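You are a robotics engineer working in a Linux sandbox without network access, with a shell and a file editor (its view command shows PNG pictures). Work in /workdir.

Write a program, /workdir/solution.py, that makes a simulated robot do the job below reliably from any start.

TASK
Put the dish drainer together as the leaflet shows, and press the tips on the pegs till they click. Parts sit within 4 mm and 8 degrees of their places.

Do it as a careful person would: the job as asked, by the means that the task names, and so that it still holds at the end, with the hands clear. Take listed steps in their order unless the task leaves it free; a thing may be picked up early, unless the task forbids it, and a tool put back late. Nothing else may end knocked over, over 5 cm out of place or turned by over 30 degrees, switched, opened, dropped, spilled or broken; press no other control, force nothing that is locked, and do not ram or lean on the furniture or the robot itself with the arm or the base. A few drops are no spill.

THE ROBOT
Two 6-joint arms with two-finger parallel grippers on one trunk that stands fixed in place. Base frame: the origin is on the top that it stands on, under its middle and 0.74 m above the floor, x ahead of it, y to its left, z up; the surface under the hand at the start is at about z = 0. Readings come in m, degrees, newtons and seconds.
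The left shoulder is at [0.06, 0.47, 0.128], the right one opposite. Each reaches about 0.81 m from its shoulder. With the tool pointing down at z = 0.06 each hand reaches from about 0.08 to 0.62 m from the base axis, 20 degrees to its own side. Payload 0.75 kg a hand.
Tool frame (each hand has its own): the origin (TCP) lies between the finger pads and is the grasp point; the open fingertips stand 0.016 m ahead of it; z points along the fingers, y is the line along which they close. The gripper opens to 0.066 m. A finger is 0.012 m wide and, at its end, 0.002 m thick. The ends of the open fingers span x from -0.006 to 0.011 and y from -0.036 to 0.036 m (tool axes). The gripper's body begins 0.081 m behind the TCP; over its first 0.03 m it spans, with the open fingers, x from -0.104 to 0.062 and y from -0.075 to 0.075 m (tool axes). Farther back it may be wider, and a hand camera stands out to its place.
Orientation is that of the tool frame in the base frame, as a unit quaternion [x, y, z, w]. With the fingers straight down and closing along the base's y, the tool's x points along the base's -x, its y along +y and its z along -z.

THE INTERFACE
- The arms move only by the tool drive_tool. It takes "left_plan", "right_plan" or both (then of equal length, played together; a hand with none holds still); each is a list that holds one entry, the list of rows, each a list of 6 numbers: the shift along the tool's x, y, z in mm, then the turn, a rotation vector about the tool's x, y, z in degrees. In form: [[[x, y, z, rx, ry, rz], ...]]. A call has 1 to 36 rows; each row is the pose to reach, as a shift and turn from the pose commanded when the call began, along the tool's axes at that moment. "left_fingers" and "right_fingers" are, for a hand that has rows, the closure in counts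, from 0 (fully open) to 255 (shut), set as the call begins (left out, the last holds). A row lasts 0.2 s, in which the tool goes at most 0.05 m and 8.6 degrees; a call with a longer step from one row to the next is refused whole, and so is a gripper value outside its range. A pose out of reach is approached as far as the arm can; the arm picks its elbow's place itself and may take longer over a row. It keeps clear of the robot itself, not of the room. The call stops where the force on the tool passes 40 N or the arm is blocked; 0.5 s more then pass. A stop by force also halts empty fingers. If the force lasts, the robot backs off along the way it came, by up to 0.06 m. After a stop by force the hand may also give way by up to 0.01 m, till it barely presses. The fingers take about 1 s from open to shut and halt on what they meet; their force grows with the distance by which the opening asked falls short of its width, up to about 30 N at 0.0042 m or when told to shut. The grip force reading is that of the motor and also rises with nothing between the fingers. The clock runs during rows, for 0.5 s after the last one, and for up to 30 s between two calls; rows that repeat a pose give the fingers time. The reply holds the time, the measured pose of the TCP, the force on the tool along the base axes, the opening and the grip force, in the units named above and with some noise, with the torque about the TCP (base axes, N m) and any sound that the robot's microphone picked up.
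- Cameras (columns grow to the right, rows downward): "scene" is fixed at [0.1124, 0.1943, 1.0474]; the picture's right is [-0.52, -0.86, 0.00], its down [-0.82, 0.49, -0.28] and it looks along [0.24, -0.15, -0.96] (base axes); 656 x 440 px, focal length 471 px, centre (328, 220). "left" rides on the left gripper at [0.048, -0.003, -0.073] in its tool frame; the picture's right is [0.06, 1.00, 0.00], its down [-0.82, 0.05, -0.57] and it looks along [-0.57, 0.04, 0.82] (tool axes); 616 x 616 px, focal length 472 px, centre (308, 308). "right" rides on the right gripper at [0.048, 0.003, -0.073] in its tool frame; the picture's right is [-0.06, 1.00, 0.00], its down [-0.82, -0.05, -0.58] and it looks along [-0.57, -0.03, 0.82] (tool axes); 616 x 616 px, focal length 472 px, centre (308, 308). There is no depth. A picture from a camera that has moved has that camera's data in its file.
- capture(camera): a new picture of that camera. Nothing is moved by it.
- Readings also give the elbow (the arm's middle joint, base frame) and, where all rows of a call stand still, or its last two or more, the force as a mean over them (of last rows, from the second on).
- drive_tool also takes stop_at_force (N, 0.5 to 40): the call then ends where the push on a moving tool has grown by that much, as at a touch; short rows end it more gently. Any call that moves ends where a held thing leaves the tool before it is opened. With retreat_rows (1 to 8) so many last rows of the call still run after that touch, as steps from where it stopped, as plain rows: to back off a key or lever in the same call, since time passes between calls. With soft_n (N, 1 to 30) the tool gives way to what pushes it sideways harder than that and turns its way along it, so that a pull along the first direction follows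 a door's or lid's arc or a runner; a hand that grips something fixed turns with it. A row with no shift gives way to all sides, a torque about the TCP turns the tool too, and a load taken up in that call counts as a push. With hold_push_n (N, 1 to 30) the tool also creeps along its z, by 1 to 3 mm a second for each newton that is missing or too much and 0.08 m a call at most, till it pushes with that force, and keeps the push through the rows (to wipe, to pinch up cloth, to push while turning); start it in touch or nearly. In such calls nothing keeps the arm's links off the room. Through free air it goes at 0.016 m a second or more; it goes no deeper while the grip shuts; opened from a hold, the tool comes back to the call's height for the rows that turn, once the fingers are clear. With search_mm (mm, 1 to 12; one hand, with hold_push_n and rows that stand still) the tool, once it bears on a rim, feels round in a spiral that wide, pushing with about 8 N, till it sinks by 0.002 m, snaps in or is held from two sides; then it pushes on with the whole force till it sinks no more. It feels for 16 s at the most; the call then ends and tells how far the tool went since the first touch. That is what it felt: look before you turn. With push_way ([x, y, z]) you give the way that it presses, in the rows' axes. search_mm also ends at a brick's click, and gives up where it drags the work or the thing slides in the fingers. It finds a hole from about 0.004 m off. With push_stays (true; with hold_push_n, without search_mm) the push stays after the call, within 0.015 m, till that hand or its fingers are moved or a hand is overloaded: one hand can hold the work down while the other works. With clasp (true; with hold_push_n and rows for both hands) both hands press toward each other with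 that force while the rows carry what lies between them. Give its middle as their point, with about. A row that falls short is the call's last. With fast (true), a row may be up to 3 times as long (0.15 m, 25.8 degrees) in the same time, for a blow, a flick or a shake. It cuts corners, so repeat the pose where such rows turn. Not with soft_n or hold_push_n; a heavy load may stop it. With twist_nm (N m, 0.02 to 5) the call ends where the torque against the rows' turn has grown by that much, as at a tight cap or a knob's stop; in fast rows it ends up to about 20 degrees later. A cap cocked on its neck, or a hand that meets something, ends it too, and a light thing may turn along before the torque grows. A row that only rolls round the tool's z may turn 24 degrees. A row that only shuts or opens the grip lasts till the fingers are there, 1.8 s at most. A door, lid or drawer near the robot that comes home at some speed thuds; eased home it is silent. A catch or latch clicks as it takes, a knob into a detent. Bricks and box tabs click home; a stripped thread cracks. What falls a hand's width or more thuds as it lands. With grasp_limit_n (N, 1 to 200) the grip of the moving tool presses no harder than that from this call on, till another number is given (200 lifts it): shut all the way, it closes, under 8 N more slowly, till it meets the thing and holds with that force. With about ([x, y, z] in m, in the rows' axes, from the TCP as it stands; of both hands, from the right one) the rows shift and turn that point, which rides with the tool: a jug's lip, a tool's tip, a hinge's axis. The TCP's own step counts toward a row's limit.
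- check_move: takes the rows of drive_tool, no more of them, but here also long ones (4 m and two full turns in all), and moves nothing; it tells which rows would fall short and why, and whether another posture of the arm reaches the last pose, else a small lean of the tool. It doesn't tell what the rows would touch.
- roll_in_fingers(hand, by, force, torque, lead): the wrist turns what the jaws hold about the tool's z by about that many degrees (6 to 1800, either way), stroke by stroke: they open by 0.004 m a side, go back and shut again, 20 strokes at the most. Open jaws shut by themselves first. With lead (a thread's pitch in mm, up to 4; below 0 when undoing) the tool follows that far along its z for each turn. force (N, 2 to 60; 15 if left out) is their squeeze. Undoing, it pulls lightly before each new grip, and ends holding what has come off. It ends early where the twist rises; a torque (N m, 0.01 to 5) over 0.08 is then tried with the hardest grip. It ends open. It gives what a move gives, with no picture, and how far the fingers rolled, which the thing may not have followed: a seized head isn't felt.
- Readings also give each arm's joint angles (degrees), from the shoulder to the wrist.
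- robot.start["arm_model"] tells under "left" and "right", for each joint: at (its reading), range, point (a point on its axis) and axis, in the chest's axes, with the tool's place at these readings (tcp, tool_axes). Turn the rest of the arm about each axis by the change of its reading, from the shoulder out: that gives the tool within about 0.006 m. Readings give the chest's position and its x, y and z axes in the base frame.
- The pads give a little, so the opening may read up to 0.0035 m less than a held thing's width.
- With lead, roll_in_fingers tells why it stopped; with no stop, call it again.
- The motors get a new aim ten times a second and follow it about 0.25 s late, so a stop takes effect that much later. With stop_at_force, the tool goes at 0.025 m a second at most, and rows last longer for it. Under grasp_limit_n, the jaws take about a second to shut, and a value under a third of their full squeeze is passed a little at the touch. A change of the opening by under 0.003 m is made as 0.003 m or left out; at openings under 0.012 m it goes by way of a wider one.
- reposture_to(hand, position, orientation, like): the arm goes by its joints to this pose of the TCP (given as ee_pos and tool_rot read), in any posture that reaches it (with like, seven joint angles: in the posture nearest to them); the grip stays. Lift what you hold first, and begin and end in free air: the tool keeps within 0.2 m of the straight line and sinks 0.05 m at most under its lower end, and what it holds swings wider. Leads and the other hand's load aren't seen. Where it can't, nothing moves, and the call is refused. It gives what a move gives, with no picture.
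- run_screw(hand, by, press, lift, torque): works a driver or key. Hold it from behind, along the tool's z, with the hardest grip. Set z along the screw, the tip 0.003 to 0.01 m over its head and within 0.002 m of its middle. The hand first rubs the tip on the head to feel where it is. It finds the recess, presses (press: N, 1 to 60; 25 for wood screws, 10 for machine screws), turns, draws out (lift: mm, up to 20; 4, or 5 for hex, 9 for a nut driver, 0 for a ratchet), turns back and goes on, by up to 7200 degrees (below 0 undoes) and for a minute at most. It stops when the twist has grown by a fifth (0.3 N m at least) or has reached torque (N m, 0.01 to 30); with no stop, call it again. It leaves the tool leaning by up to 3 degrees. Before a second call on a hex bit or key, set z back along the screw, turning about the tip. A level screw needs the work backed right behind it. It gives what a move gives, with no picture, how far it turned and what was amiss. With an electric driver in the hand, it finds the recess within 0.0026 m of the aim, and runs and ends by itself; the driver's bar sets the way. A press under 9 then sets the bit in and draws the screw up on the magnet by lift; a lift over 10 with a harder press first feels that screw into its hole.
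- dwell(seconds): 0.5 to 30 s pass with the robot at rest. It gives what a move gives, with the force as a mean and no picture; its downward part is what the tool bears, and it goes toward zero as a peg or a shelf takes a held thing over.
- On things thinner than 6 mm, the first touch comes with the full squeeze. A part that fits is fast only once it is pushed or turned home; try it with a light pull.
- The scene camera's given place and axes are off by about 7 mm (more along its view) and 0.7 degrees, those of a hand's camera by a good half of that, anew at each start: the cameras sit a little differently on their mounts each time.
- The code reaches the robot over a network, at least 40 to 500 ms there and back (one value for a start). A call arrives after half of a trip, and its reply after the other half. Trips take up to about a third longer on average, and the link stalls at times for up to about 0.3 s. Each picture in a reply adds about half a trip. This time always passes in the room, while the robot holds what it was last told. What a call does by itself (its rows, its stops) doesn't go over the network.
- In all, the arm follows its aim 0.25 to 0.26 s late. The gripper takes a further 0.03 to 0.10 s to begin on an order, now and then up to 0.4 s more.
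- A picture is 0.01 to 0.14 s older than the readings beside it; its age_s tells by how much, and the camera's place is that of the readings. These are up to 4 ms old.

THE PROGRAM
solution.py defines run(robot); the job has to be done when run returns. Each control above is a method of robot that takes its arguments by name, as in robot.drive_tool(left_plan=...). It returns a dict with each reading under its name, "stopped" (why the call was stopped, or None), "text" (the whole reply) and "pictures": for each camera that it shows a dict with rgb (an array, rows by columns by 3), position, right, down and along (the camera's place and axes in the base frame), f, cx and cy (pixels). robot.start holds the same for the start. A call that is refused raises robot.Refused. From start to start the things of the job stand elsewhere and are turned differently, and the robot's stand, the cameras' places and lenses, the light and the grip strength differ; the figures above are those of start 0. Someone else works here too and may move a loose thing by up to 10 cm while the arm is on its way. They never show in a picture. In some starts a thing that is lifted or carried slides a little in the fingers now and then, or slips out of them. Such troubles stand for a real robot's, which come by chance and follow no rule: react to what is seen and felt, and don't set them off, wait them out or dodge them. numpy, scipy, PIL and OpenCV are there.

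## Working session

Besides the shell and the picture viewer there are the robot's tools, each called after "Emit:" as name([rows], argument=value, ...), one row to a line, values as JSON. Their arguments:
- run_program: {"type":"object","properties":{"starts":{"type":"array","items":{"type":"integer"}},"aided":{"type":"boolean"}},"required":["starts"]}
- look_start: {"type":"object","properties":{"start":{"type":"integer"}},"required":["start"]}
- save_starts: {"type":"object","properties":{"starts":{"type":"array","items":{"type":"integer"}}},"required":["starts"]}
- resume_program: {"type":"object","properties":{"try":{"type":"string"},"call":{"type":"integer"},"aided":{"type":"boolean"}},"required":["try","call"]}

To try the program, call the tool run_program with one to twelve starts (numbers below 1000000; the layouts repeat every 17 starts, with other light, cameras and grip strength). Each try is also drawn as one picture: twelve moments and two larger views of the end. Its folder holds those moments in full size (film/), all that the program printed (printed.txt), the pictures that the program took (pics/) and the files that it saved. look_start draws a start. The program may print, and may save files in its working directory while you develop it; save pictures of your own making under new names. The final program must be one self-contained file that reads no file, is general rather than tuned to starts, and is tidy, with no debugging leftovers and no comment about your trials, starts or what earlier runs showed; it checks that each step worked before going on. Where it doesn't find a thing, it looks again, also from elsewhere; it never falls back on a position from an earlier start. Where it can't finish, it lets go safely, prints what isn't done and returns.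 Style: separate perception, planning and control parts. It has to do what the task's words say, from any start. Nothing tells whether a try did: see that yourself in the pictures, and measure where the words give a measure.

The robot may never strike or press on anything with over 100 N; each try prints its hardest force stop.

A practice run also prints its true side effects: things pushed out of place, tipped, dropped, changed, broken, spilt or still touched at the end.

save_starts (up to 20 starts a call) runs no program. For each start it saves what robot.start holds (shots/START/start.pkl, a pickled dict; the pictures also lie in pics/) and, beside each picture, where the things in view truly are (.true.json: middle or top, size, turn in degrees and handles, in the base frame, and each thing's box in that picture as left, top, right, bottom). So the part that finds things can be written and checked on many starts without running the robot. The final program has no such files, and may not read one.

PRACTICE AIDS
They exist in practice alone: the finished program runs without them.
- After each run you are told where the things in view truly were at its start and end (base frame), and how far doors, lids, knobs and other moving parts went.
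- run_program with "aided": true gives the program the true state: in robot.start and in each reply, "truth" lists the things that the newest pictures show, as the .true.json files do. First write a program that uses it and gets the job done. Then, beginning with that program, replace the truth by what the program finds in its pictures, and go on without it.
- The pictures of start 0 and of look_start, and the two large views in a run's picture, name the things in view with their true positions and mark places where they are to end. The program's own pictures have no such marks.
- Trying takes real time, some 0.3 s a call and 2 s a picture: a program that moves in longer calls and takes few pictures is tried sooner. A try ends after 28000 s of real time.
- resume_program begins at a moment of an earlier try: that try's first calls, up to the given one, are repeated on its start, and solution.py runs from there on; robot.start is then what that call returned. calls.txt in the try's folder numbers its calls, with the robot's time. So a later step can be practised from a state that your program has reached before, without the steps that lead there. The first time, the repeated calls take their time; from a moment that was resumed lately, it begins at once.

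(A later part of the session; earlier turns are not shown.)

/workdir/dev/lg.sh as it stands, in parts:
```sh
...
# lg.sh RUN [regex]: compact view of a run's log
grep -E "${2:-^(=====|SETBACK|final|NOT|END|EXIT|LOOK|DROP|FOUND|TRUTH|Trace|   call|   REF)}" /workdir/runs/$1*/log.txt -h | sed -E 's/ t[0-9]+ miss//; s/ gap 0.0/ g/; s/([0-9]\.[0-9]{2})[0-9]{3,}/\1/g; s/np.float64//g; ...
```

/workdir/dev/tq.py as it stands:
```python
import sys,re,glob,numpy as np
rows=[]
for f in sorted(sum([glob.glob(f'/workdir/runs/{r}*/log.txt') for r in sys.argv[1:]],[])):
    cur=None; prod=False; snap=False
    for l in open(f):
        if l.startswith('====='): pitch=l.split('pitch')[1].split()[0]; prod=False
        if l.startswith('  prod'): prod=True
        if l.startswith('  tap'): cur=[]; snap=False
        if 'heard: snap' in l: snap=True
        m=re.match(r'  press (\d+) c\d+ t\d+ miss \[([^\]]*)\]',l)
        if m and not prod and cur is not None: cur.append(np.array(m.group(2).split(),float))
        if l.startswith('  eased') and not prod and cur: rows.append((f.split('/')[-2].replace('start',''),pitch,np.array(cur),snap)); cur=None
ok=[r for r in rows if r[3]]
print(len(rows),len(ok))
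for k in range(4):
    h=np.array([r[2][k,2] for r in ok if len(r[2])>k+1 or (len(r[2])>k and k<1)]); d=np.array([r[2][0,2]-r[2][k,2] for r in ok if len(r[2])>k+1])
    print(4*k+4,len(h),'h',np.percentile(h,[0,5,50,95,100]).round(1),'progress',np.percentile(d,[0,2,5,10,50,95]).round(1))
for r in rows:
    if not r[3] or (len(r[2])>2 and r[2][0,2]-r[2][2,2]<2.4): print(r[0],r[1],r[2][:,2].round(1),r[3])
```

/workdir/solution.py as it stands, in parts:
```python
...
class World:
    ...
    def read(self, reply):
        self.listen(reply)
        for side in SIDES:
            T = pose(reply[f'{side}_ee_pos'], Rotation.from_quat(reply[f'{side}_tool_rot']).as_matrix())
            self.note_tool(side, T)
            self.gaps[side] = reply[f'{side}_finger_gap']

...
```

Emit:
run_program(starts=[63,64,65,66,67,68,69,70,71,72,73,74])

```text
start 63: the program ran to its end; ended at 904 s after 509 calls; force stops 0; side effects: none; picture: runs/039_start63/film.png
truly, at the start (base frame, m): drainer base middle [0.369, 0.048, 0.017], turned 85.0 degrees; tall plate hoop middle [0.282, 0.35, 0.072], turned -77.0 degrees; tall plate hoop middle [0.3, 0.273, 0.072], turned -77.0 degrees; low plate hoop middle [0.273, 0.389, 0.054], turned -77.0 degrees; low plate hoop middle [0.291, 0.312, 0.054], turned -77.0 degrees; glass peg middle [0.437, -0.176, 0.077], turned -92.0 degrees; glass peg middle [0.435, -0.221, 0.077], turned -92.0 degrees; glass peg middle [0.433, -0.266, 0.077], turned -92.0 degrees; cutlery cup middle [0.444, -0.44, 0.045], turned -7.0 degrees; cup divider middle [0.431, -0.315, 0.074], turned -92.0 degrees; peg tip middle [0.656, -0.241, 0.011], turned 179.0 degrees; peg tip middle [0.296, -0.42, 0.011], turned 91.0 degrees; peg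 tip middle [0.243, -0.38, 0.011], turned -120.0 degrees; peg holder middle [0.434, -0.251, 0.021], turned -92.0 degrees; drainer leaflet middle [0.648, 0.043, 0.133], turned -87.0 degrees; hoop holder middle [0.286, 0.331, 0.021], turned -77.0 degrees
truly, at the end (base frame, m): drainer base middle [0.369, 0.048, 0.017], turned 85.0 degrees; tall plate hoop middle [0.361, -0.044, 0.068], turned 85.0 degrees; tall plate hoop middle [0.358, -0.075, 0.068], turned -95.0 degrees; low plate hoop middle [0.363, -0.011, 0.05], turned -96.0 degrees; low plate hoop middle [0.367, 0.022, 0.05], turned -95.0 degrees; glass peg middle [0.421, 0.073, 0.073], turned -49.0 degrees; glass peg middle [0.322, 0.082, 0.073], turned -51.0 degrees; glass peg middle [0.434, 0.152, 0.073], turned -126.0 degrees; cutlery cup middle [0.341, 0.155, 0.059], turned 85.0 degrees; cup divider middle [0.342, 0.155, 0.074], turned -95.0 degrees; peg tip middle [0.421, 0.073, 0.133], turned 178.0 degrees; peg tip middle [0.434, 0.152, 0.133], turned -154.0 degrees; peg tip middle [0.322, 0.082, 0.133], turned 130.0 degrees; hoop holder middle [0.285, 0.331, 0.021], turned -77.0 degrees; carbon cartridge middle [0.4, -0.745, 0.056], turned -90.0 degrees; peg holder middle [0.432, -0.251, 0.021], turned -93.0 degrees
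Setback: the tip 3 isn't where it was.

start 64: the program ran to its end; ended at 904 s after 436 calls; force stops 0; side effects: none; picture: runs/039_start64/film.png
truly, at the start (base frame, m): drainer base middle [0.223, 0.057, 0.017], turned -90.0 degrees; tall plate hoop middle [0.303, 0.354, 0.072], turned -120.0 degrees; tall plate hoop middle [0.263, 0.285, 0.072], turned -120.0 degrees; low plate hoop middle [0.323, 0.389, 0.054], turned -120.0 degrees; low plate hoop middle [0.283, 0.319, 0.054], turned -120.0 degrees; glass peg middle [0.295, -0.177, 0.077], turned -53.0 degrees; glass peg middle [0.322, -0.213, 0.077], turned -53.0 degrees; glass peg middle [0.349, -0.249, 0.077], turned -53.0 degrees; cutlery cup middle [0.285, -0.47, 0.045], turned -84.0 degrees; cup divider middle [0.379, -0.288, 0.074], turned -53.0 degrees; peg tip middle [0.213, -0.189, 0.011], turned 1.0 degrees; peg tip middle [0.387, -0.028, 0.011], turned -101.0 degrees; drainer leaflet middle [0.535, 0.113, 0.133], turned -89.0 degrees; peg holder middle [0.34, -0.237, 0.021], turned -53.0 degrees; hoop holder middle [0.293, 0.337, 0.021], turned -120.0 degrees
truly, at the end (base frame, m): drainer base middle [0.223, 0.057, 0.017], turned -90.0 degrees; tall plate hoop middle [0.223, 0.18, 0.068], turned -90.0 degrees; tall plate hoop middle [0.222, 0.149, 0.068], turned -90.0 degrees; low plate hoop middle [0.223, 0.116, 0.05], turned -90.0 degrees; low plate hoop middle [0.223, 0.083, 0.05], turned -90.0 degrees; glass peg middle [0.173, 0.027, 0.073], turned -59.0 degrees; glass peg middle [0.168, -0.054, 0.073], turned -31.0 degrees; glass peg middle [0.273, 0.027, 0.073], turned -68.0 degrees; cutlery cup middle [0.262, -0.048, 0.059], turned -90.0 degrees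; cup divider middle [0.262, -0.048, 0.074], turned 90.0 degrees; peg tip middle [0.173, 0.027, 0.133], turned 32.0 degrees; peg tip middle [0.273, 0.027, 0.133], turned -85.0 degrees; peg tip middle [0.168, -0.054, 0.133], turned 112.0 degrees; hoop holder middle [0.292, 0.337, 0.021], turned -120.0 degrees; carbon cartridge middle [0.3, -0.745, 0.056], turned -90.0 degrees; peg holder middle [0.338, -0.239, 0.021], turned -53.0 degrees

start 65: the program ran to its end; ended at 910 s after 432 calls; force stops 0; side effects: none; picture: runs/039_start65/film.png
truly, at the start (base frame, m): drainer base middle [0.312, 0.019, 0.017], turned 15.0 degrees; tall plate hoop middle [0.224, 0.33, 0.072], turned -67.0 degrees; tall plate hoop middle [0.255, 0.256, 0.072], turned -67.0 degrees; low plate hoop middle [0.209, 0.367, 0.054], turned -67.0 degrees; low plate hoop middle [0.24, 0.293, 0.054], turned -67.0 degrees; glass peg middle [0.376, -0.215, 0.077], turned -96.0 degrees; glass peg middle [0.371, -0.26, 0.077], turned -96.0 degrees; glass peg middle [0.367, -0.305, 0.077], turned -96.0 degrees; cutlery cup middle [0.131, -0.241, 0.045], turned -118.0 degrees; cup divider middle [0.362, -0.353, 0.074], turned -96.0 degrees; peg tip middle [0.283, -0.207, 0.011], turned -34.0 degrees; peg tip middle [0.1, -0.339, 0.011], turned 100.0 degrees; peg tip middle [0.588, -0.286, 0.011], turned -14.0 degrees; peg holder middle [0.369, -0.29, 0.021], turned -96.0 degrees; drainer leaflet middle [0.625, -0.025, 0.133], turned -90.0 degrees; hoop holder middle [0.232, 0.311, 0.021], turned -67.0 degrees
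truly, at the end (base frame, m): drainer base middle [0.312, 0.019, 0.017], turned 15.0 degrees; tall plate hoop middle [0.224, -0.005, 0.068], turned -165.0 degrees; tall plate hoop middle [0.19, -0.014, 0.068], turned -165.0 degrees; low plate hoop middle [0.287, 0.012, 0.05], turned -165.0 degrees; low plate hoop middle [0.255, 0.004, 0.05], turned -165.0 degrees; glass peg middle [0.355, -0.021, 0.073], turned -75.0 degrees; glass peg middle [0.433, -0.005, 0.073], turned -74.0 degrees; glass peg middle [0.328, 0.076, 0.073], turned -74.0 degrees; cutlery cup middle [0.404, 0.084, 0.059], turned 16.0 degrees; cup divider middle [0.405, 0.085, 0.074], turned -164.0 degrees; peg tip middle [0.355, -0.021, 0.133], turned -16.0 degrees; peg tip middle [0.328, 0.076, 0.133], turned -143.0 degrees; peg tip middle [0.433, -0.005, 0.133], turned -29.0 degrees; peg holder middle [0.366, -0.291, 0.021], turned -95.0 degrees; hoop holder middle [0.231, 0.312, 0.021], turned -66.0 degrees; carbon cartridge middle [0.35, -0.795, 0.056], turned -90.0 degrees

start 66: the program ran to its end; ended at 848 s after 479 calls; force stops 0; side effects: none; picture: runs/039_start66/film.png
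truly, at the start (base frame, m): drainer base middle [0.412, 0.041, 0.017], turned 83.0 degrees; tall plate hoop middle [0.311, 0.355, 0.072], turned -89.0 degrees; tall plate hoop middle [0.313, 0.275, 0.072], turned -89.0 degrees; low plate hoop middle [0.311, 0.395, 0.054], turned -89.0 degrees; low plate hoop middle [0.312, 0.315, 0.054], turned -89.0 degrees; glass peg middle [0.444, -0.177, 0.077], turned -84.0 degrees; glass peg middle [0.449, -0.222, 0.077], turned -84.0 degrees; glass peg middle [0.454, -0.266, 0.077], turned -84.0 degrees; cutlery cup middle [0.255, -0.41, 0.045], turned 88.0 degrees; cup divider middle [0.459, -0.315, 0.074], turned -84.0 degrees; peg tip middle [0.248, 0.068, 0.011], turned -179.0 degrees; peg tip middle [0.338, -0.222, 0.011], turned -11.0 degrees; peg tip middle [0.227, -0.316, 0.011], turned -17.0 degrees; drainer leaflet middle [0.653, 0.017, 0.133], turned -89.0 degrees; peg holder middle [0.452, -0.252, 0.021], turned -84.0 degrees; hoop holder middle [0.312, 0.335, 0.021], turned -89.0 degrees
truly, at the end (base frame, m): drainer base middle [0.412, 0.041, 0.017], turned 83.0 degrees; tall plate hoop middle [0.396, -0.083, 0.068], turned -97.0 degrees; tall plate hoop middle [0.4, -0.052, 0.068], turned -97.0 degrees; low plate hoop middle [0.405, -0.017, 0.05], turned -97.0 degrees; low plate hoop middle [0.408, 0.015, 0.05], turned -97.0 degrees; glass peg middle [0.465, 0.064, 0.073], turned -97.0 degrees; glass peg middle [0.367, 0.077, 0.073], turned -66.0 degrees; glass peg middle [0.48, 0.144, 0.073], turned -112.0 degrees; cutlery cup middle [0.388, 0.151, 0.059], turned 83.0 degrees; cup divider middle [0.388, 0.151, 0.074], turned -97.0 degrees; peg tip middle [0.465, 0.064, 0.133], turned -142.0 degrees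; peg tip middle [0.367, 0.077, 0.133], turned 176.0 degrees; peg tip middle [0.48, 0.144, 0.133], turned 50.0 degrees; hoop holder middle [0.311, 0.335, 0.021], turned -89.0 degrees; peg holder middle [0.453, -0.252, 0.021], turned -84.0 degrees

start 67: the program ran to its end; ended at 803 s after 453 calls; force stops 0; side effects: none; picture: runs/039_start67/film.png
truly, at the start (base frame, m): drainer base middle [0.225, 0.026, 0.017], turned -98.0 degrees; tall plate hoop middle [0.417, 0.334, 0.072], turned -127.0 degrees; tall plate hoop middle [0.369, 0.27, 0.072], turned -127.0 degrees; low plate hoop middle [0.441, 0.366, 0.054], turned -127.0 degrees; low plate hoop middle [0.393, 0.302, 0.054], turned -127.0 degrees; glass peg middle [0.44, -0.165, 0.077], turned -90.0 degrees; glass peg middle [0.44, -0.21, 0.077], turned -90.0 degrees; glass peg middle [0.44, -0.255, 0.077], turned -90.0 degrees; cutlery cup middle [0.395, -0.406, 0.045], turned -63.0 degrees; cup divider middle [0.44, -0.304, 0.074], turned -90.0 degrees; peg tip middle [0.516, -0.295, 0.011], turned 75.0 degrees; peg tip middle [0.304, -0.23, 0.011], turned -19.0 degrees; peg tip middle [0.405, 0.049, 0.011], turned -24.0 degrees; hoop holder middle [0.405, 0.318, 0.021], turned -127.0 degrees; peg holder middle [0.44, -0.24, 0.021], turned -90.0 degrees; drainer leaflet middle [0.625, 0.016, 0.133], turned -89.0 degrees
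truly, at the end (base frame, m): drainer base middle [0.225, 0.026, 0.017], turned -98.0 degrees; tall plate hoop middle [0.238, 0.117, 0.068], turned -98.0 degrees; tall plate hoop middle [0.243, 0.15, 0.068], turned -98.0 degrees; low plate hoop middle [0.229, 0.052, 0.05], turned -98.0 degrees; low plate hoop middle [0.234, 0.084, 0.05], turned -98.0 degrees; glass peg middle [0.171, 0.003, 0.073], turned -68.0 degrees; glass peg middle [0.155, -0.075, 0.073], turned -68.0 degrees; glass peg middle [0.27, -0.011, 0.073], turned -53.0 degrees; cutlery cup middle [0.248, -0.083, 0.059], turned -98.0 degrees; cup divider middle [0.248, -0.082, 0.074], turned -98.0 degrees; peg tip middle [0.155, -0.075, 0.133], turned 127.0 degrees; peg tip middle [0.171, 0.003, 0.133], turned 18.0 degrees; peg tip middle [0.27, -0.011, 0.133], turned -43.0 degrees; hoop holder middle [0.405, 0.318, 0.021], turned -127.0 degrees; peg holder middle [0.438, -0.241, 0.021], turned -90.0 degrees

start 68: the program ran to its end; ended at 742 s after 430 calls; force stops 0; side effects: none; picture: runs/039_start68/film.png
truly, at the start (base frame, m): drainer base middle [0.345, 0.037, 0.017], turned -157.0 degrees; tall plate hoop middle [0.42, 0.382, 0.072], turned -116.0 degrees; tall plate hoop middle [0.384, 0.31, 0.072], turned -116.0 degrees; low plate hoop middle [0.438, 0.418, 0.054], turned -116.0 degrees; low plate hoop middle [0.402, 0.346, 0.054], turned -116.0 degrees; glass peg middle [0.407, -0.178, 0.077], turned -85.0 degrees; glass peg middle [0.41, -0.223, 0.077], turned -85.0 degrees; glass peg middle [0.414, -0.268, 0.077], turned -85.0 degrees; cutlery cup middle [0.247, -0.42, 0.045], turned 122.0 degrees; cup divider middle [0.418, -0.317, 0.074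], turned -85.0 degrees; peg tip middle [0.147, -0.214, 0.011], turned -70.0 degrees; peg tip middle [0.323, -0.193, 0.011], turned 118.0 degrees; peg tip middle [0.53, -0.335, 0.011], turned 127.0 degrees; peg holder middle [0.413, -0.253, 0.021], turned -85.0 degrees; hoop holder middle [0.411, 0.364, 0.021], turned -116.0 degrees; drainer leaflet middle [0.671, 0.061, 0.133], turned -91.0 degrees
truly, at the end (base frame, m): drainer base middle [0.345, 0.037, 0.017], turned -157.0 degrees; tall plate hoop middle [0.43, 0.073, 0.068], turned -157.0 degrees; tall plate hoop middle [0.459, 0.086, 0.068], turned -157.0 degrees; low plate hoop middle [0.368, 0.047, 0.05], turned -157.0 degrees; low plate hoop middle [0.399, 0.06, 0.05], turned -157.0 degrees; glass peg middle [0.337, -0.021, 0.073], turned -67.0 degrees; glass peg middle [0.298, 0.07, 0.073], turned -67.0 degrees; glass peg middle [0.222, 0.044, 0.073], turned -52.0 degrees; cutlery cup middle [0.263, -0.039, 0.059], turned -156.0 degrees; cup divider middle [0.262, -0.039, 0.074], turned -155.0 degrees; peg tip middle [0.222, 0.044, 0.133], turned -78.0 degrees; peg tip middle [0.298, 0.071, 0.133], turned 170.0 degrees; peg tip middle [0.337, -0.021, 0.133], turned 179.0 degrees; hoop holder middle [0.409, 0.365, 0.021], turned -116.0 degrees; peg holder middle [0.41, -0.254, 0.021], turned -85.0 degrees; carbon cartridge middle [0.4, -0.745, 0.056], turned -90.0 degrees

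start 69: the program ran to its end; ended at 944 s after 520 calls; force stops 0; side effects: none; picture: runs/039_start69/film.png
truly, at the start (base frame, m): drainer base middle [0.241, 0.068, 0.017], turned 162.0 degrees; tall plate hoop middle [0.453, 0.335, 0.072], turned -89.0 degrees; tall plate hoop middle [0.455, 0.255, 0.072], turned -89.0 degrees; low plate hoop middle [0.452, 0.375, 0.054], turned -89.0 degrees; low plate hoop middle [0.454, 0.295, 0.054], turned -89.0 degrees; glass peg middle [0.487, -0.121, 0.077], turned -91.0 degrees; glass peg middle [0.486, -0.166, 0.077], turned -91.0 degrees; glass peg middle [0.485, -0.211, 0.077], turned -91.0 degrees; cutlery cup middle [0.261, -0.344, 0.045], turned 122.0 degrees; cup divider middle [0.484, -0.26, 0.074], turned -91.0 degrees; peg tip middle [0.262, -0.472, 0.011], turned 91.0 degrees; peg tip middle [0.41, -0.11, 0.011], turned -75.0 degrees; peg holder middle [0.485, -0.196, 0.021], turned -91.0 degrees; hoop holder middle [0.453, 0.315, 0.021], turned -89.0 degrees; drainer leaflet middle [0.648, 0.141, 0.133], turned -84.0 degrees
truly, at the end (base frame, m): drainer base middle [0.241, 0.068, 0.017], turned 162.0 degrees; tall plate hoop middle [0.36, 0.028, 0.068], turned 161.0 degrees; tall plate hoop middle [0.328, 0.038, 0.068], turned 162.0 degrees; low plate hoop middle [0.297, 0.049, 0.05], turned 162.0 degrees; low plate hoop middle [0.266, 0.06, 0.05], turned 162.0 degrees; glass peg middle [0.197, 0.029, 0.073], turned -49.0 degrees; glass peg middle [0.228, 0.125, 0.073], turned -48.0 degrees; glass peg middle [0.154, 0.155, 0.073], turned -34.0 degrees; cutlery cup middle [0.129, 0.065, 0.059], turned 162.0 degrees; cup divider middle [0.129, 0.065, 0.074],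 turned -18.0 degrees; peg tip middle [0.154, 0.155, 0.133], turned 12.0 degrees; peg tip middle [0.197, 0.029, 0.133], turned 73.0 degrees; peg tip middle [0.228, 0.125, 0.133], turned -95.0 degrees; hoop holder middle [0.452, 0.316, 0.021], turned -89.0 degrees; carbon cartridge middle [0.4, -0.745, 0.056], turned -90.0 degrees; peg holder middle [0.483, -0.195, 0.021], turned -91.0 degrees
Setback: the hoop 3 has gone down beside its seat.

start 70: the program ran to its end; ended at 875 s after 458 calls; force stops 0; side effects: none; picture: runs/039_start70/film.png
truly, at the start (base frame, m): drainer base middle [0.249, 0.063, 0.017], turned 11.0 degrees; tall plate hoop middle [0.327, 0.381, 0.072], turned -96.0 degrees; tall plate hoop middle [0.319, 0.302, 0.072], turned -96.0 degrees; low plate hoop middle [0.332, 0.421, 0.054], turned -96.0 degrees; low plate hoop middle [0.323, 0.342, 0.054], turned -96.0 degrees; glass peg middle [0.457, -0.128, 0.077], turned -90.0 degrees; glass peg middle [0.457, -0.173, 0.077], turned -90.0 degrees; glass peg middle [0.457, -0.218, 0.077], turned -90.0 degrees; cutlery cup middle [0.335, -0.384, 0.045], turned -79.0 degrees; cup divider middle [0.456, -0.267, 0.074], turned -90.0 degrees; peg tip middle [0.291, -0.264, 0.011], turned 83.0 degrees; peg tip middle [0.304, -0.137, 0.011], turned -143.0 degrees; peg tip middle [0.317, -0.225, 0.011], turned 72.0 degrees; carbon cartridge middle [0.4, -0.745, 0.056], turned -90.0 degrees; sediment cartridge middle [0.38, -0.815, 0.056], turned -90.0 degrees; mineral cartridge middle [0.36, -0.885, 0.056], turned -90.0 degrees
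truly, at the end (base frame, m): drainer base middle [0.249, 0.063, 0.017], turned 11.0 degrees; tall plate hoop middle [0.127, 0.038, 0.068], turned -168.0 degrees; tall plate hoop middle [0.156, 0.044, 0.068], turned -169.0 degrees; low plate hoop middle [0.224, 0.058, 0.05], turned -169.0 degrees; low plate hoop middle [0.192, 0.052, 0.05], turned -169.0 degrees; glass peg middle [0.368, 0.031, 0.073], turned -78.0 degrees; glass peg middle [0.288, 0.02, 0.073], turned -64.0 degrees; glass peg middle [0.269, 0.118, 0.073], turned -50.0 degrees; cutlery cup middle [0.345, 0.122, 0.059], turned -168.0 degrees; cup divider middle [0.346, 0.122, 0.074], turned -168.0 degrees; peg tip middle [0.288, 0.02, 0.133], turned 108.0 degrees; peg tip middle [0.368, 0.031, 0.133], turned -117.0 degrees; peg tip middle [0.269, 0.118, 0.133], turned 143.0 degrees; hoop holder middle [0.322, 0.362, 0.021], turned -97.0 degrees; peg holder middle [0.455, -0.204, 0.021], turned -90.0 degrees
Setback: the tip 3 isn't where it was.

start 71: the program ran to its end; ended at 876 s after 436 calls; force stops 0; side effects: none; picture: runs/039_start71/film.png
truly, at the start (base frame, m): drainer base middle [0.302, -0.012, 0.017], turned -90.0 degrees; tall plate hoop middle [0.342, 0.349, 0.072], turned -109.0 degrees; tall plate hoop middle [0.316, 0.274, 0.072], turned -109.0 degrees; low plate hoop middle [0.355, 0.387, 0.054], turned -109.0 degrees; low plate hoop middle [0.329, 0.312, 0.054], turned -109.0 degrees; glass peg middle [0.504, -0.176, 0.077], turned -88.0 degrees; glass peg middle [0.506, -0.221, 0.077], turned -88.0 degrees; glass peg middle [0.508, -0.266, 0.077], turned -88.0 degrees; cutlery cup middle [0.214, -0.391, 0.045], turned 32.0 degrees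; cup divider middle [0.51, -0.315, 0.074], turned -88.0 degrees; peg tip middle [0.417, -0.386, 0.011], turned 167.0 degrees; peg tip middle [0.379, -0.5, 0.011], turned -91.0 degrees; peg tip middle [0.37, -0.232, 0.011], turned -178.0 degrees; carbon cartridge middle [0.4, -0.795, 0.056], turned -90.0 degrees; sediment cartridge middle [0.38, -0.865, 0.056], turned -90.0 degrees; mineral cartridge middle [0.36, -0.935, 0.056], turned -90.0 degrees
truly, at the end (base frame, m): drainer base middle [0.302, -0.012, 0.017], turned -90.0 degrees; tall plate hoop middle [0.301, 0.113, 0.068], turned -90.0 degrees; tall plate hoop middle [0.301, 0.08, 0.068], turned -90.0 degrees; low plate hoop middle [0.301, 0.046, 0.05], turned -90.0 degrees; low plate hoop middle [0.302, 0.014, 0.05], turned -89.0 degrees; glass peg middle [0.352, -0.042, 0.073], turned -60.0 degrees; glass peg middle [0.252, -0.043, 0.073], turned -74.0 degrees; glass peg middle [0.247, -0.123, 0.073], turned -44.0 degrees; cutlery cup middle [0.34, -0.117, 0.059], turned 90.0 degrees; cup divider middle [0.341, -0.117, 0.074], turned -90.0 degrees; peg tip middle [0.352, -0.042, 0.133], turned 135.0 degrees; peg tip middle [0.247, -0.123, 0.133], turned -32.0 degrees; peg tip middle [0.252, -0.043, 0.133], turned -163.0 degrees; hoop holder middle [0.333, 0.332, 0.021], turned -109.0 degrees; peg holder middle [0.505, -0.252, 0.021], turned -87.0 degrees

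start 72: the program ran to its end; ended at 789 s after 443 calls; force stops 0; side effects: none; picture: runs/039_start72/film.png
truly, at the start (base frame, m): drainer base middle [0.263, -0.002, 0.017], turned 91.0 degrees; tall plate hoop middle [0.269, 0.294, 0.072], turned -108.0 degrees; tall plate hoop middle [0.245, 0.218, 0.072], turned -108.0 degrees; low plate hoop middle [0.257, 0.256, 0.054], turned -108.0 degrees; glass peg middle [0.374, -0.239, 0.077], turned -99.0 degrees; glass peg middle [0.367, -0.283, 0.077], turned -99.0 degrees; glass peg middle [0.359, -0.327, 0.077], turned -99.0 degrees; cutlery cup middle [0.477, -0.245, 0.045], turned 38.0 degrees; cup divider middle [0.352, -0.376, 0.074], turned -99.0 degrees; peg tip middle [0.198, -0.354, 0.011], turned -60.0 degrees; peg tip middle [0.447, -0.108, 0.011], turned -84.0 degrees; peg tip middle [0.401, -0.137, 0.011], turned 165.0 degrees; drainer leaflet middle [0.595, 0.096, 0.133], turned -84.0 degrees; hoop holder middle [0.263, 0.275, 0.021], turned -108.0 degrees; peg holder middle [0.362, -0.313, 0.021], turned -99.0 degrees
truly, at the end (base frame, m): drainer base middle [0.263, -0.002, 0.017], turned 91.0 degrees; tall plate hoop middle [0.265, -0.127, 0.068], turned 91.0 degrees; tall plate hoop middle [0.265, -0.097, 0.068], turned -89.0 degrees; low plate hoop middle [0.264, -0.061, 0.05], turned -89.0 degrees; low plate hoop middle [0.263, -0.028, 0.05], turned -89.0 degrees; glass peg middle [0.212, 0.027, 0.073], turned -71.0 degrees; glass peg middle [0.312, 0.029, 0.073], turned -74.0 degrees; glass peg middle [0.315, 0.109, 0.073], turned -59.0 degrees; cutlery cup middle [0.223, 0.102, 0.059], turned 92.0 degrees; cup divider middle [0.222, 0.103, 0.074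], turned -88.0 degrees; peg tip middle [0.315, 0.11, 0.133], turned 168.0 degrees; peg tip middle [0.212, 0.027, 0.133], turned -131.0 degrees; peg tip middle [0.312, 0.029, 0.133], turned -180.0 degrees; peg holder middle [0.36, -0.312, 0.021], turned -100.0 degrees; hoop holder middle [0.261, 0.276, 0.021], turned -108.0 degrees; carbon cartridge middle [0.35, -0.795, 0.056], turned -90.0 degrees

start 73: the program ran to its end; ended at 864 s after 486 calls; force stops 0; side effects: none; picture: runs/039_start73/film.png
truly, at the start (base frame, m): drainer base middle [0.226, -0.033, 0.017], turned -178.0 degrees; tall plate hoop middle [0.285, 0.231, 0.072], turned -66.0 degrees; tall plate hoop middle [0.318, 0.158, 0.072], turned -66.0 degrees; low plate hoop middle [0.302, 0.195, 0.054], turned -66.0 degrees; glass peg middle [0.435, -0.265, 0.077], turned -103.0 degrees; glass peg middle [0.426, -0.309, 0.077], turned -103.0 degrees; glass peg middle [0.416, -0.353, 0.077], turned -103.0 degrees; cutlery cup middle [0.322, -0.558, 0.045], turned -9.0 degrees; cup divider middle [0.405, -0.401, 0.074], turned -103.0 degrees; peg tip middle [0.316, -0.289, 0.011], turned -2.0 degrees; peg tip middle [0.632, -0.236, 0.011], turned 9.0 degrees; peg tip middle [0.227, -0.219, 0.011], turned -77.0 degrees; peg holder middle [0.419, -0.339, 0.021], turned -103.0 degrees; hoop holder middle [0.293, 0.213, 0.021], turned -66.0 degrees; drainer leaflet middle [0.598, 0.05, 0.133], turned -110.0 degrees
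truly, at the end (base frame, m): drainer base middle [0.226, -0.033, 0.017], turned -178.0 degrees; tall plate hoop middle [0.352, -0.029, 0.068], turned -178.0 degrees; tall plate hoop middle [0.317, -0.03, 0.068], turned -178.0 degrees; low plate hoop middle [0.285, -0.031, 0.05], turned -178.0 degrees; low plate hoop middle [0.252, -0.033, 0.05], turned -178.0 degrees; glass peg middle [0.113, 0.019, 0.073], turned -56.0 degrees; glass peg middle [0.194, 0.016, 0.073], turned -71.0 degrees; glass peg middle [0.197, -0.084, 0.073], turned -58.0 degrees; cutlery cup middle [0.122, -0.074, 0.059], turned -179.0 degrees; cup divider middle [0.123, -0.073, 0.074], turned -179.0 degrees; peg tip middle [0.194, 0.016, 0.133], turned 44.0 degrees; peg tip middle [0.197, -0.084, 0.133], turned 71.0 degrees; peg tip middle [0.113, 0.019, 0.133], turned 11.0 degrees; peg holder middle [0.416, -0.339, 0.021], turned -102.0 degrees; hoop holder middle [0.293, 0.213, 0.021], turned -66.0 degrees

start 74: the program ran to its end; ended at 757 s after 444 calls; force stops 0; side effects: none; picture: runs/039_start74/film.png
truly, at the start (base frame, m): drainer base middle [0.263, 0.06, 0.017], turned 151.0 degrees; tall plate hoop middle [0.293, 0.362, 0.072], turned -120.0 degrees; tall plate hoop middle [0.253, 0.292, 0.072], turned -120.0 degrees; low plate hoop middle [0.313, 0.396, 0.054], turned -120.0 degrees; low plate hoop middle [0.273, 0.327, 0.054], turned -120.0 degrees; glass peg middle [0.399, -0.164, 0.077], turned -103.0 degrees; glass peg middle [0.388, -0.207, 0.077], turned -103.0 degrees; glass peg middle [0.378, -0.251, 0.077], turned -103.0 degrees; cutlery cup middle [0.469, -0.432, 0.045], turned -70.0 degrees; cup divider middle [0.367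, -0.299, 0.074], turned -103.0 degrees; peg tip middle [0.509, -0.012, 0.011], turned -175.0 degrees; peg tip middle [0.574, -0.219, 0.011], turned -6.0 degrees; peg holder middle [0.382, -0.236, 0.021], turned -103.0 degrees; hoop holder middle [0.283, 0.344, 0.021], turned -120.0 degrees; drainer leaflet middle [0.647, 0.041, 0.133], turned -89.0 degrees
truly, at the end (base frame, m): drainer base middle [0.263, 0.06, 0.017], turned 151.0 degrees; tall plate hoop middle [0.374, -0.002, 0.068], turned 151.0 degrees; tall plate hoop middle [0.343, 0.015, 0.068], turned 151.0 degrees; low plate hoop middle [0.314, 0.031, 0.05], turned 151.0 degrees; low plate hoop middle [0.285, 0.047, 0.05], turned 151.0 degrees; glass peg middle [0.213, 0.031, 0.073], turned -74.0 degrees; glass peg middle [0.261, 0.118, 0.073], turned -59.0 degrees; glass peg middle [0.194, 0.162, 0.073], turned -59.0 degrees; cutlery cup middle [0.153, 0.078, 0.059], turned -30.0 degrees; cup divider middle [0.153, 0.079, 0.074], turned -30.0 degrees; peg tip middle [0.261, 0.118, 0.133], turned -143.0 degrees; peg tip middle [0.194, 0.162, 0.133], turned 27.0 degrees; peg tip middle [0.213, 0.031, 0.133], turned 119.0 degrees; hoop holder middle [0.28, 0.346, 0.021], turned -120.0 degrees; peg holder middle [0.382, -0.237, 0.021], turned -103.0 degrees
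```

```bash
cd /workdir; ls runs/039_start69 | grep -v "^s[0-9]\|^ck" | tr '\n' ' '; echo; for r in runs/039_*; do echo -n "${r#*start}:$(grep -c 'heard: snap' $r/log.txt)/$(grep -c 'thud' $r/log.txt)/$(grep -c '  tap' $r/log.txt) "; done; echo; cd dev; python tq.py 039 | tail -8; cd ..; n=$(grep -n "SETBACK" runs/039_start69/log.txt | head -1 | cut -d: -f1); sed -n "$((n-32)),$((n+30))p" runs/039_start69/log.txt | grep -v "scene\|base score" | sed -E 's/ t[0-9]+ miss//; s/ gap 0.0/ g/; s/([0-9]\.[0-9]{2})[0-9]{3,}/\1/g; s/np.float64//g; s/  +/ /g; s/\[ /[/g; s/ \]/]/g' | cut -c1-130 | head -36
```

```text
calls.txt film film.png log.txt moves.pkl pics printed.txt seen.pkl solution.py 
63:3/0/12 64:3/0/12 65:3/0/12 66:3/0/13 67:3/0/12 68:3/0/12 69:3/0/15 70:3/0/12 71:3/0/12 72:3/0/12 73:3/0/12 74:3/0/12 
36 36
4 36 h [5.  5.2 6.5 7.3 7.6] progress [0. 0. 0. 0. 0. 0.]
8 36 h [2.2 2.6 4.  4.9 5.4] progress [1.1 1.4 1.7 1.9 2.5 3.7]
12 33 h [-1.   0.4  2.6  3.4  3.6] progress [2.7 2.8 2.9 3.1 3.8 6.9]
16 15 h [-1.   0.8  2.1  3.1  3.3] progress [3.7 3.7 3.7 3.7 4.1 6.2]
 tap c107 [1.89 -4.26 0.56] [-1.1 -0.5 0.1] F [6.3, -7.8, 12.7] g014
 wiggle c108 [0.33 -3.96 20.5] [-0.8 -0.2 -0.2] F [9.9, -10.0, 5.3] g014
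 pic 39 right tall hoop score 0.54 seen 782 share 0.89 strain 2.7 [1.63 -3.49 -0.46] [-1.99 -0.72 2.31]
 pic 40 left tall hoop score 0.59 seen 396 share 0.32 strain 22.6 [-1.48 -2.86 -1.11] [0.37 -0.46 0.16]
 pic 40 left tall hoop score 0.61 seen 434 share 0.34 strain 3.1 [-1.52 -11.72 -4.79] [-6.41 -0.52 0.03]
 pic 41 right tall hoop score 0.28 seen 755 share 0.88 strain 10.4 [-0.55 4.11 -4.5] [-0.02 0.07 -0.38]
 pic 41 right tall hoop score 0.58 seen 745 share 0.83 strain 1.4 [3.08 4.06 7.34] [3.18 -1.08 -0.09]
 pic 42 left tall hoop score 0.35 seen 466 share 0.33 strain 32.5 [-0.27 -0.05 -1.18] [1.66 -0.1 -0.65]
 pic 42 left tall hoop score 0.63 seen 412 share 0.33 strain 0.6 [-3.39 1.64 -2.14] [1.88 1.43 -0.03]
 rel sd [0.27 0.71 0.66] {'base': [0.58, 0.64, 0.44, 0.64], 'hoop 3': [0.54, 0.61, 0.57, 0.62]}
 over c121 [-1.27 2.63 -0.07] [0.3 0.3 -0.] F [-8.2, 9.8, -2.7] g014
 tap c122 [-1.03 1.5 -9.8] [0.4 0.3 -0.1] F [2.2, -2.5, 2.7] g014
 down c123 [1.2 -1.16 0.12] [-0.4 -0.1 0.] F [5.0, -3.6, 8.2] g014
 pic 43 right tall hoop score 0.51 seen 599 share 0.68 strain 1.6 [2.33 -1.4 0.7] [-0.71 -0.8 -0.27]
 pic 44 left tall hoop score 0.63 seen 343 share 0.23 strain 24.6 [-2.29 5.96 -0.32] [3.28 0.79 -0.1]
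 pic 44 left tall hoop score 0.80 seen 342 share 0.22 strain 0.2 [-2.28 -0.92 -1.04] [-0.44 0.77 0.27]
 pic 45 right tall hoop score 0.51 seen 812 share 0.69 strain 18.9 [-0.52 4.9 -0.64] [2.04 0.37 -0.32]
 pic 45 right tall hoop score 0.66 seen 784 share 0.68 strain 1.1 [4.04 -0.88 0.22] [-0.1 -0.57 -0.66]
 pic 46 left tall hoop score 0.34 seen 369 share 0.24 strain 10.8 [-3.9 3.91 1.05] [0.27 0.13 1.01]
 pic 46 left tall hoop score 0.57 seen 358 share 0.33 strain 6.3 [-10.99 21.03 8.4] [9.43 5.02 -0.71]
 rel sd [0.96 2.96 3.01] {'base': [0.44, 0.64, 0.51, 0.64], 'hoop 3': [0.51, 0.79, 0.65, 0.56]}
 foot c128 [0.27 -21.38 7.93] [-9.7 -1.4 -1.4] F [5.0, -3.6, 8.2] g014
SETBACK 128 the hoop 3 has gone down beside its seat
===== hoop 3 left to base pitch 16 cost 0.2
 pic 48 right tall hoop score 0.65 seen 690 share 0.87 strain 20.1 [5.28 -15.5 -1.96] [-9.43 -3.88 1.94]
 pic 48 right tall hoop score 0.67 seen 682 share 0.87 strain 4.6 [7.37 -19.42 -3.55] [-9.4 -3.98 1.42]
 pic 49 left tall hoop score 0.37 seen 442 share 0.34 strain 10.0 [-1.44 2.38 1.72] [0.06 -0.09 0.12]
 pic 49 left tall hoop score 0.78 seen 381 share 0.32 strain 1.3 [-2.14 0.74 -2.53] [1.15 0.45 -0.09]
 rel sd [0.29 0.67 0.68] {'base': [0.52, 0.65], 'hoop 3': [0.67, 0.78]}
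 pic 50 right tall hoop score 0.66 seen 906 share 0.84 strain 4.4 [2.45 -2.05 1.69] [-0.98 -0.34 -0.18]
 pic 51 left tall hoop score 0.39 seen 429 share 0.34 strain 33.2 [-1.93 2.46 0.74] [0.11 -0.16 0.24]
 pic 51 left tall hoop score 0.67 seen 392 share 0.34 strain 0.9 [-2.77 1.19 -0.85] [0.99 0.51 -0.07]
 pic 52 right tall hoop score 0.46 seen 755 share 0.89 strain 26.6 [-0.65 1.32 0.36] [-0.63 0.64 -0.61]
 pic 52 right tall hoop score 0.56 seen 720 share 0.86 strain 3.0 [3.19 0.27 0.48] [-0.58 -0.95 -0.54]
 pic 53 left tall hoop score 0.46 seen 413 share 0.34 strain 7.2 [-2.65 1.57 1.41] [0.26 0.4 0.85]
 rel sd [0.17 0.26 0.27] {'base': [0.55, 0.63, 0.50, 0.63], 'hoop 3': [0.65, 0.66, 0.55, 0.46]}
```

View /workdir/runs/039_start69/film.png

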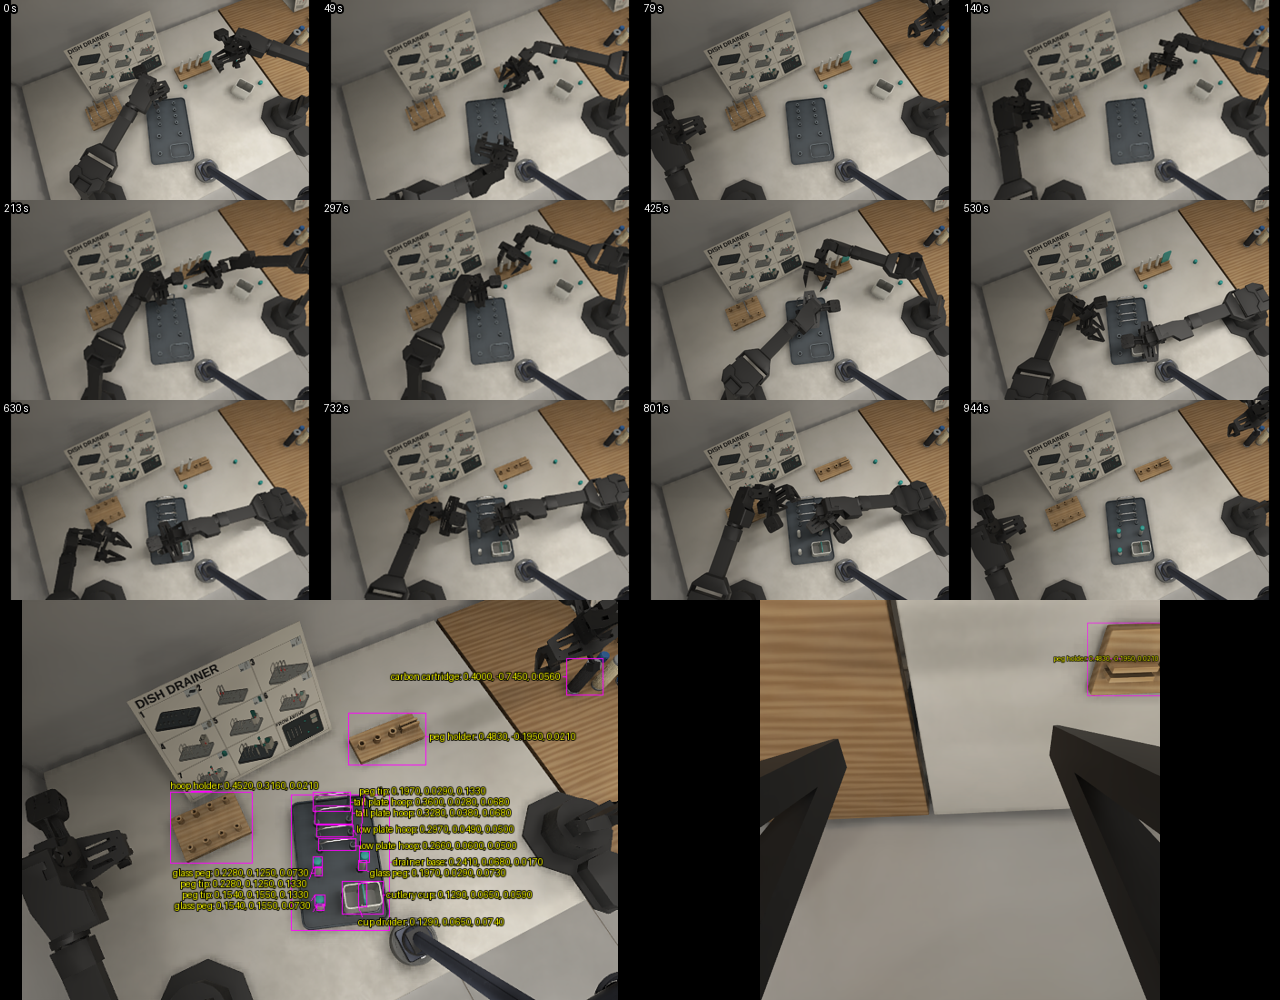

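```bash
cd /workdir; cat final.sh; ./final.sh; wc -l solution.py; python dev/unused.py; python -c "import ast;ast.parse(open('solution.py').read());print('ok')"; grep -n "dev\b" solution.py | head; ls
```

```text
#!/bin/bash
# final.sh: builds the clean solution.py from src
cd /workdir; python - <<'PY'
import glob,re
t=''.join(open(f).read() for f in sorted(glob.glob('src/*.py')))
t=re.sub(r"\n *if 'low hoop' not in self.world.kinds.values\(\):  # dev\n    ( *self.insist)",r"\n\1",t)
t=''.join(l for l in t.splitlines(True) if not l.rstrip().endswith('# dev'))
open('solution.py','w').write(t)
PY
python -m py_compile solution.py && wc -l solution.py
2669 solution.py
2669 solution.py
unused globals []
undefined set()
long []
ok
__pycache__
build.sh
dev
final.sh
old
pics
runs
shots
solution.py
src
start0
v
```

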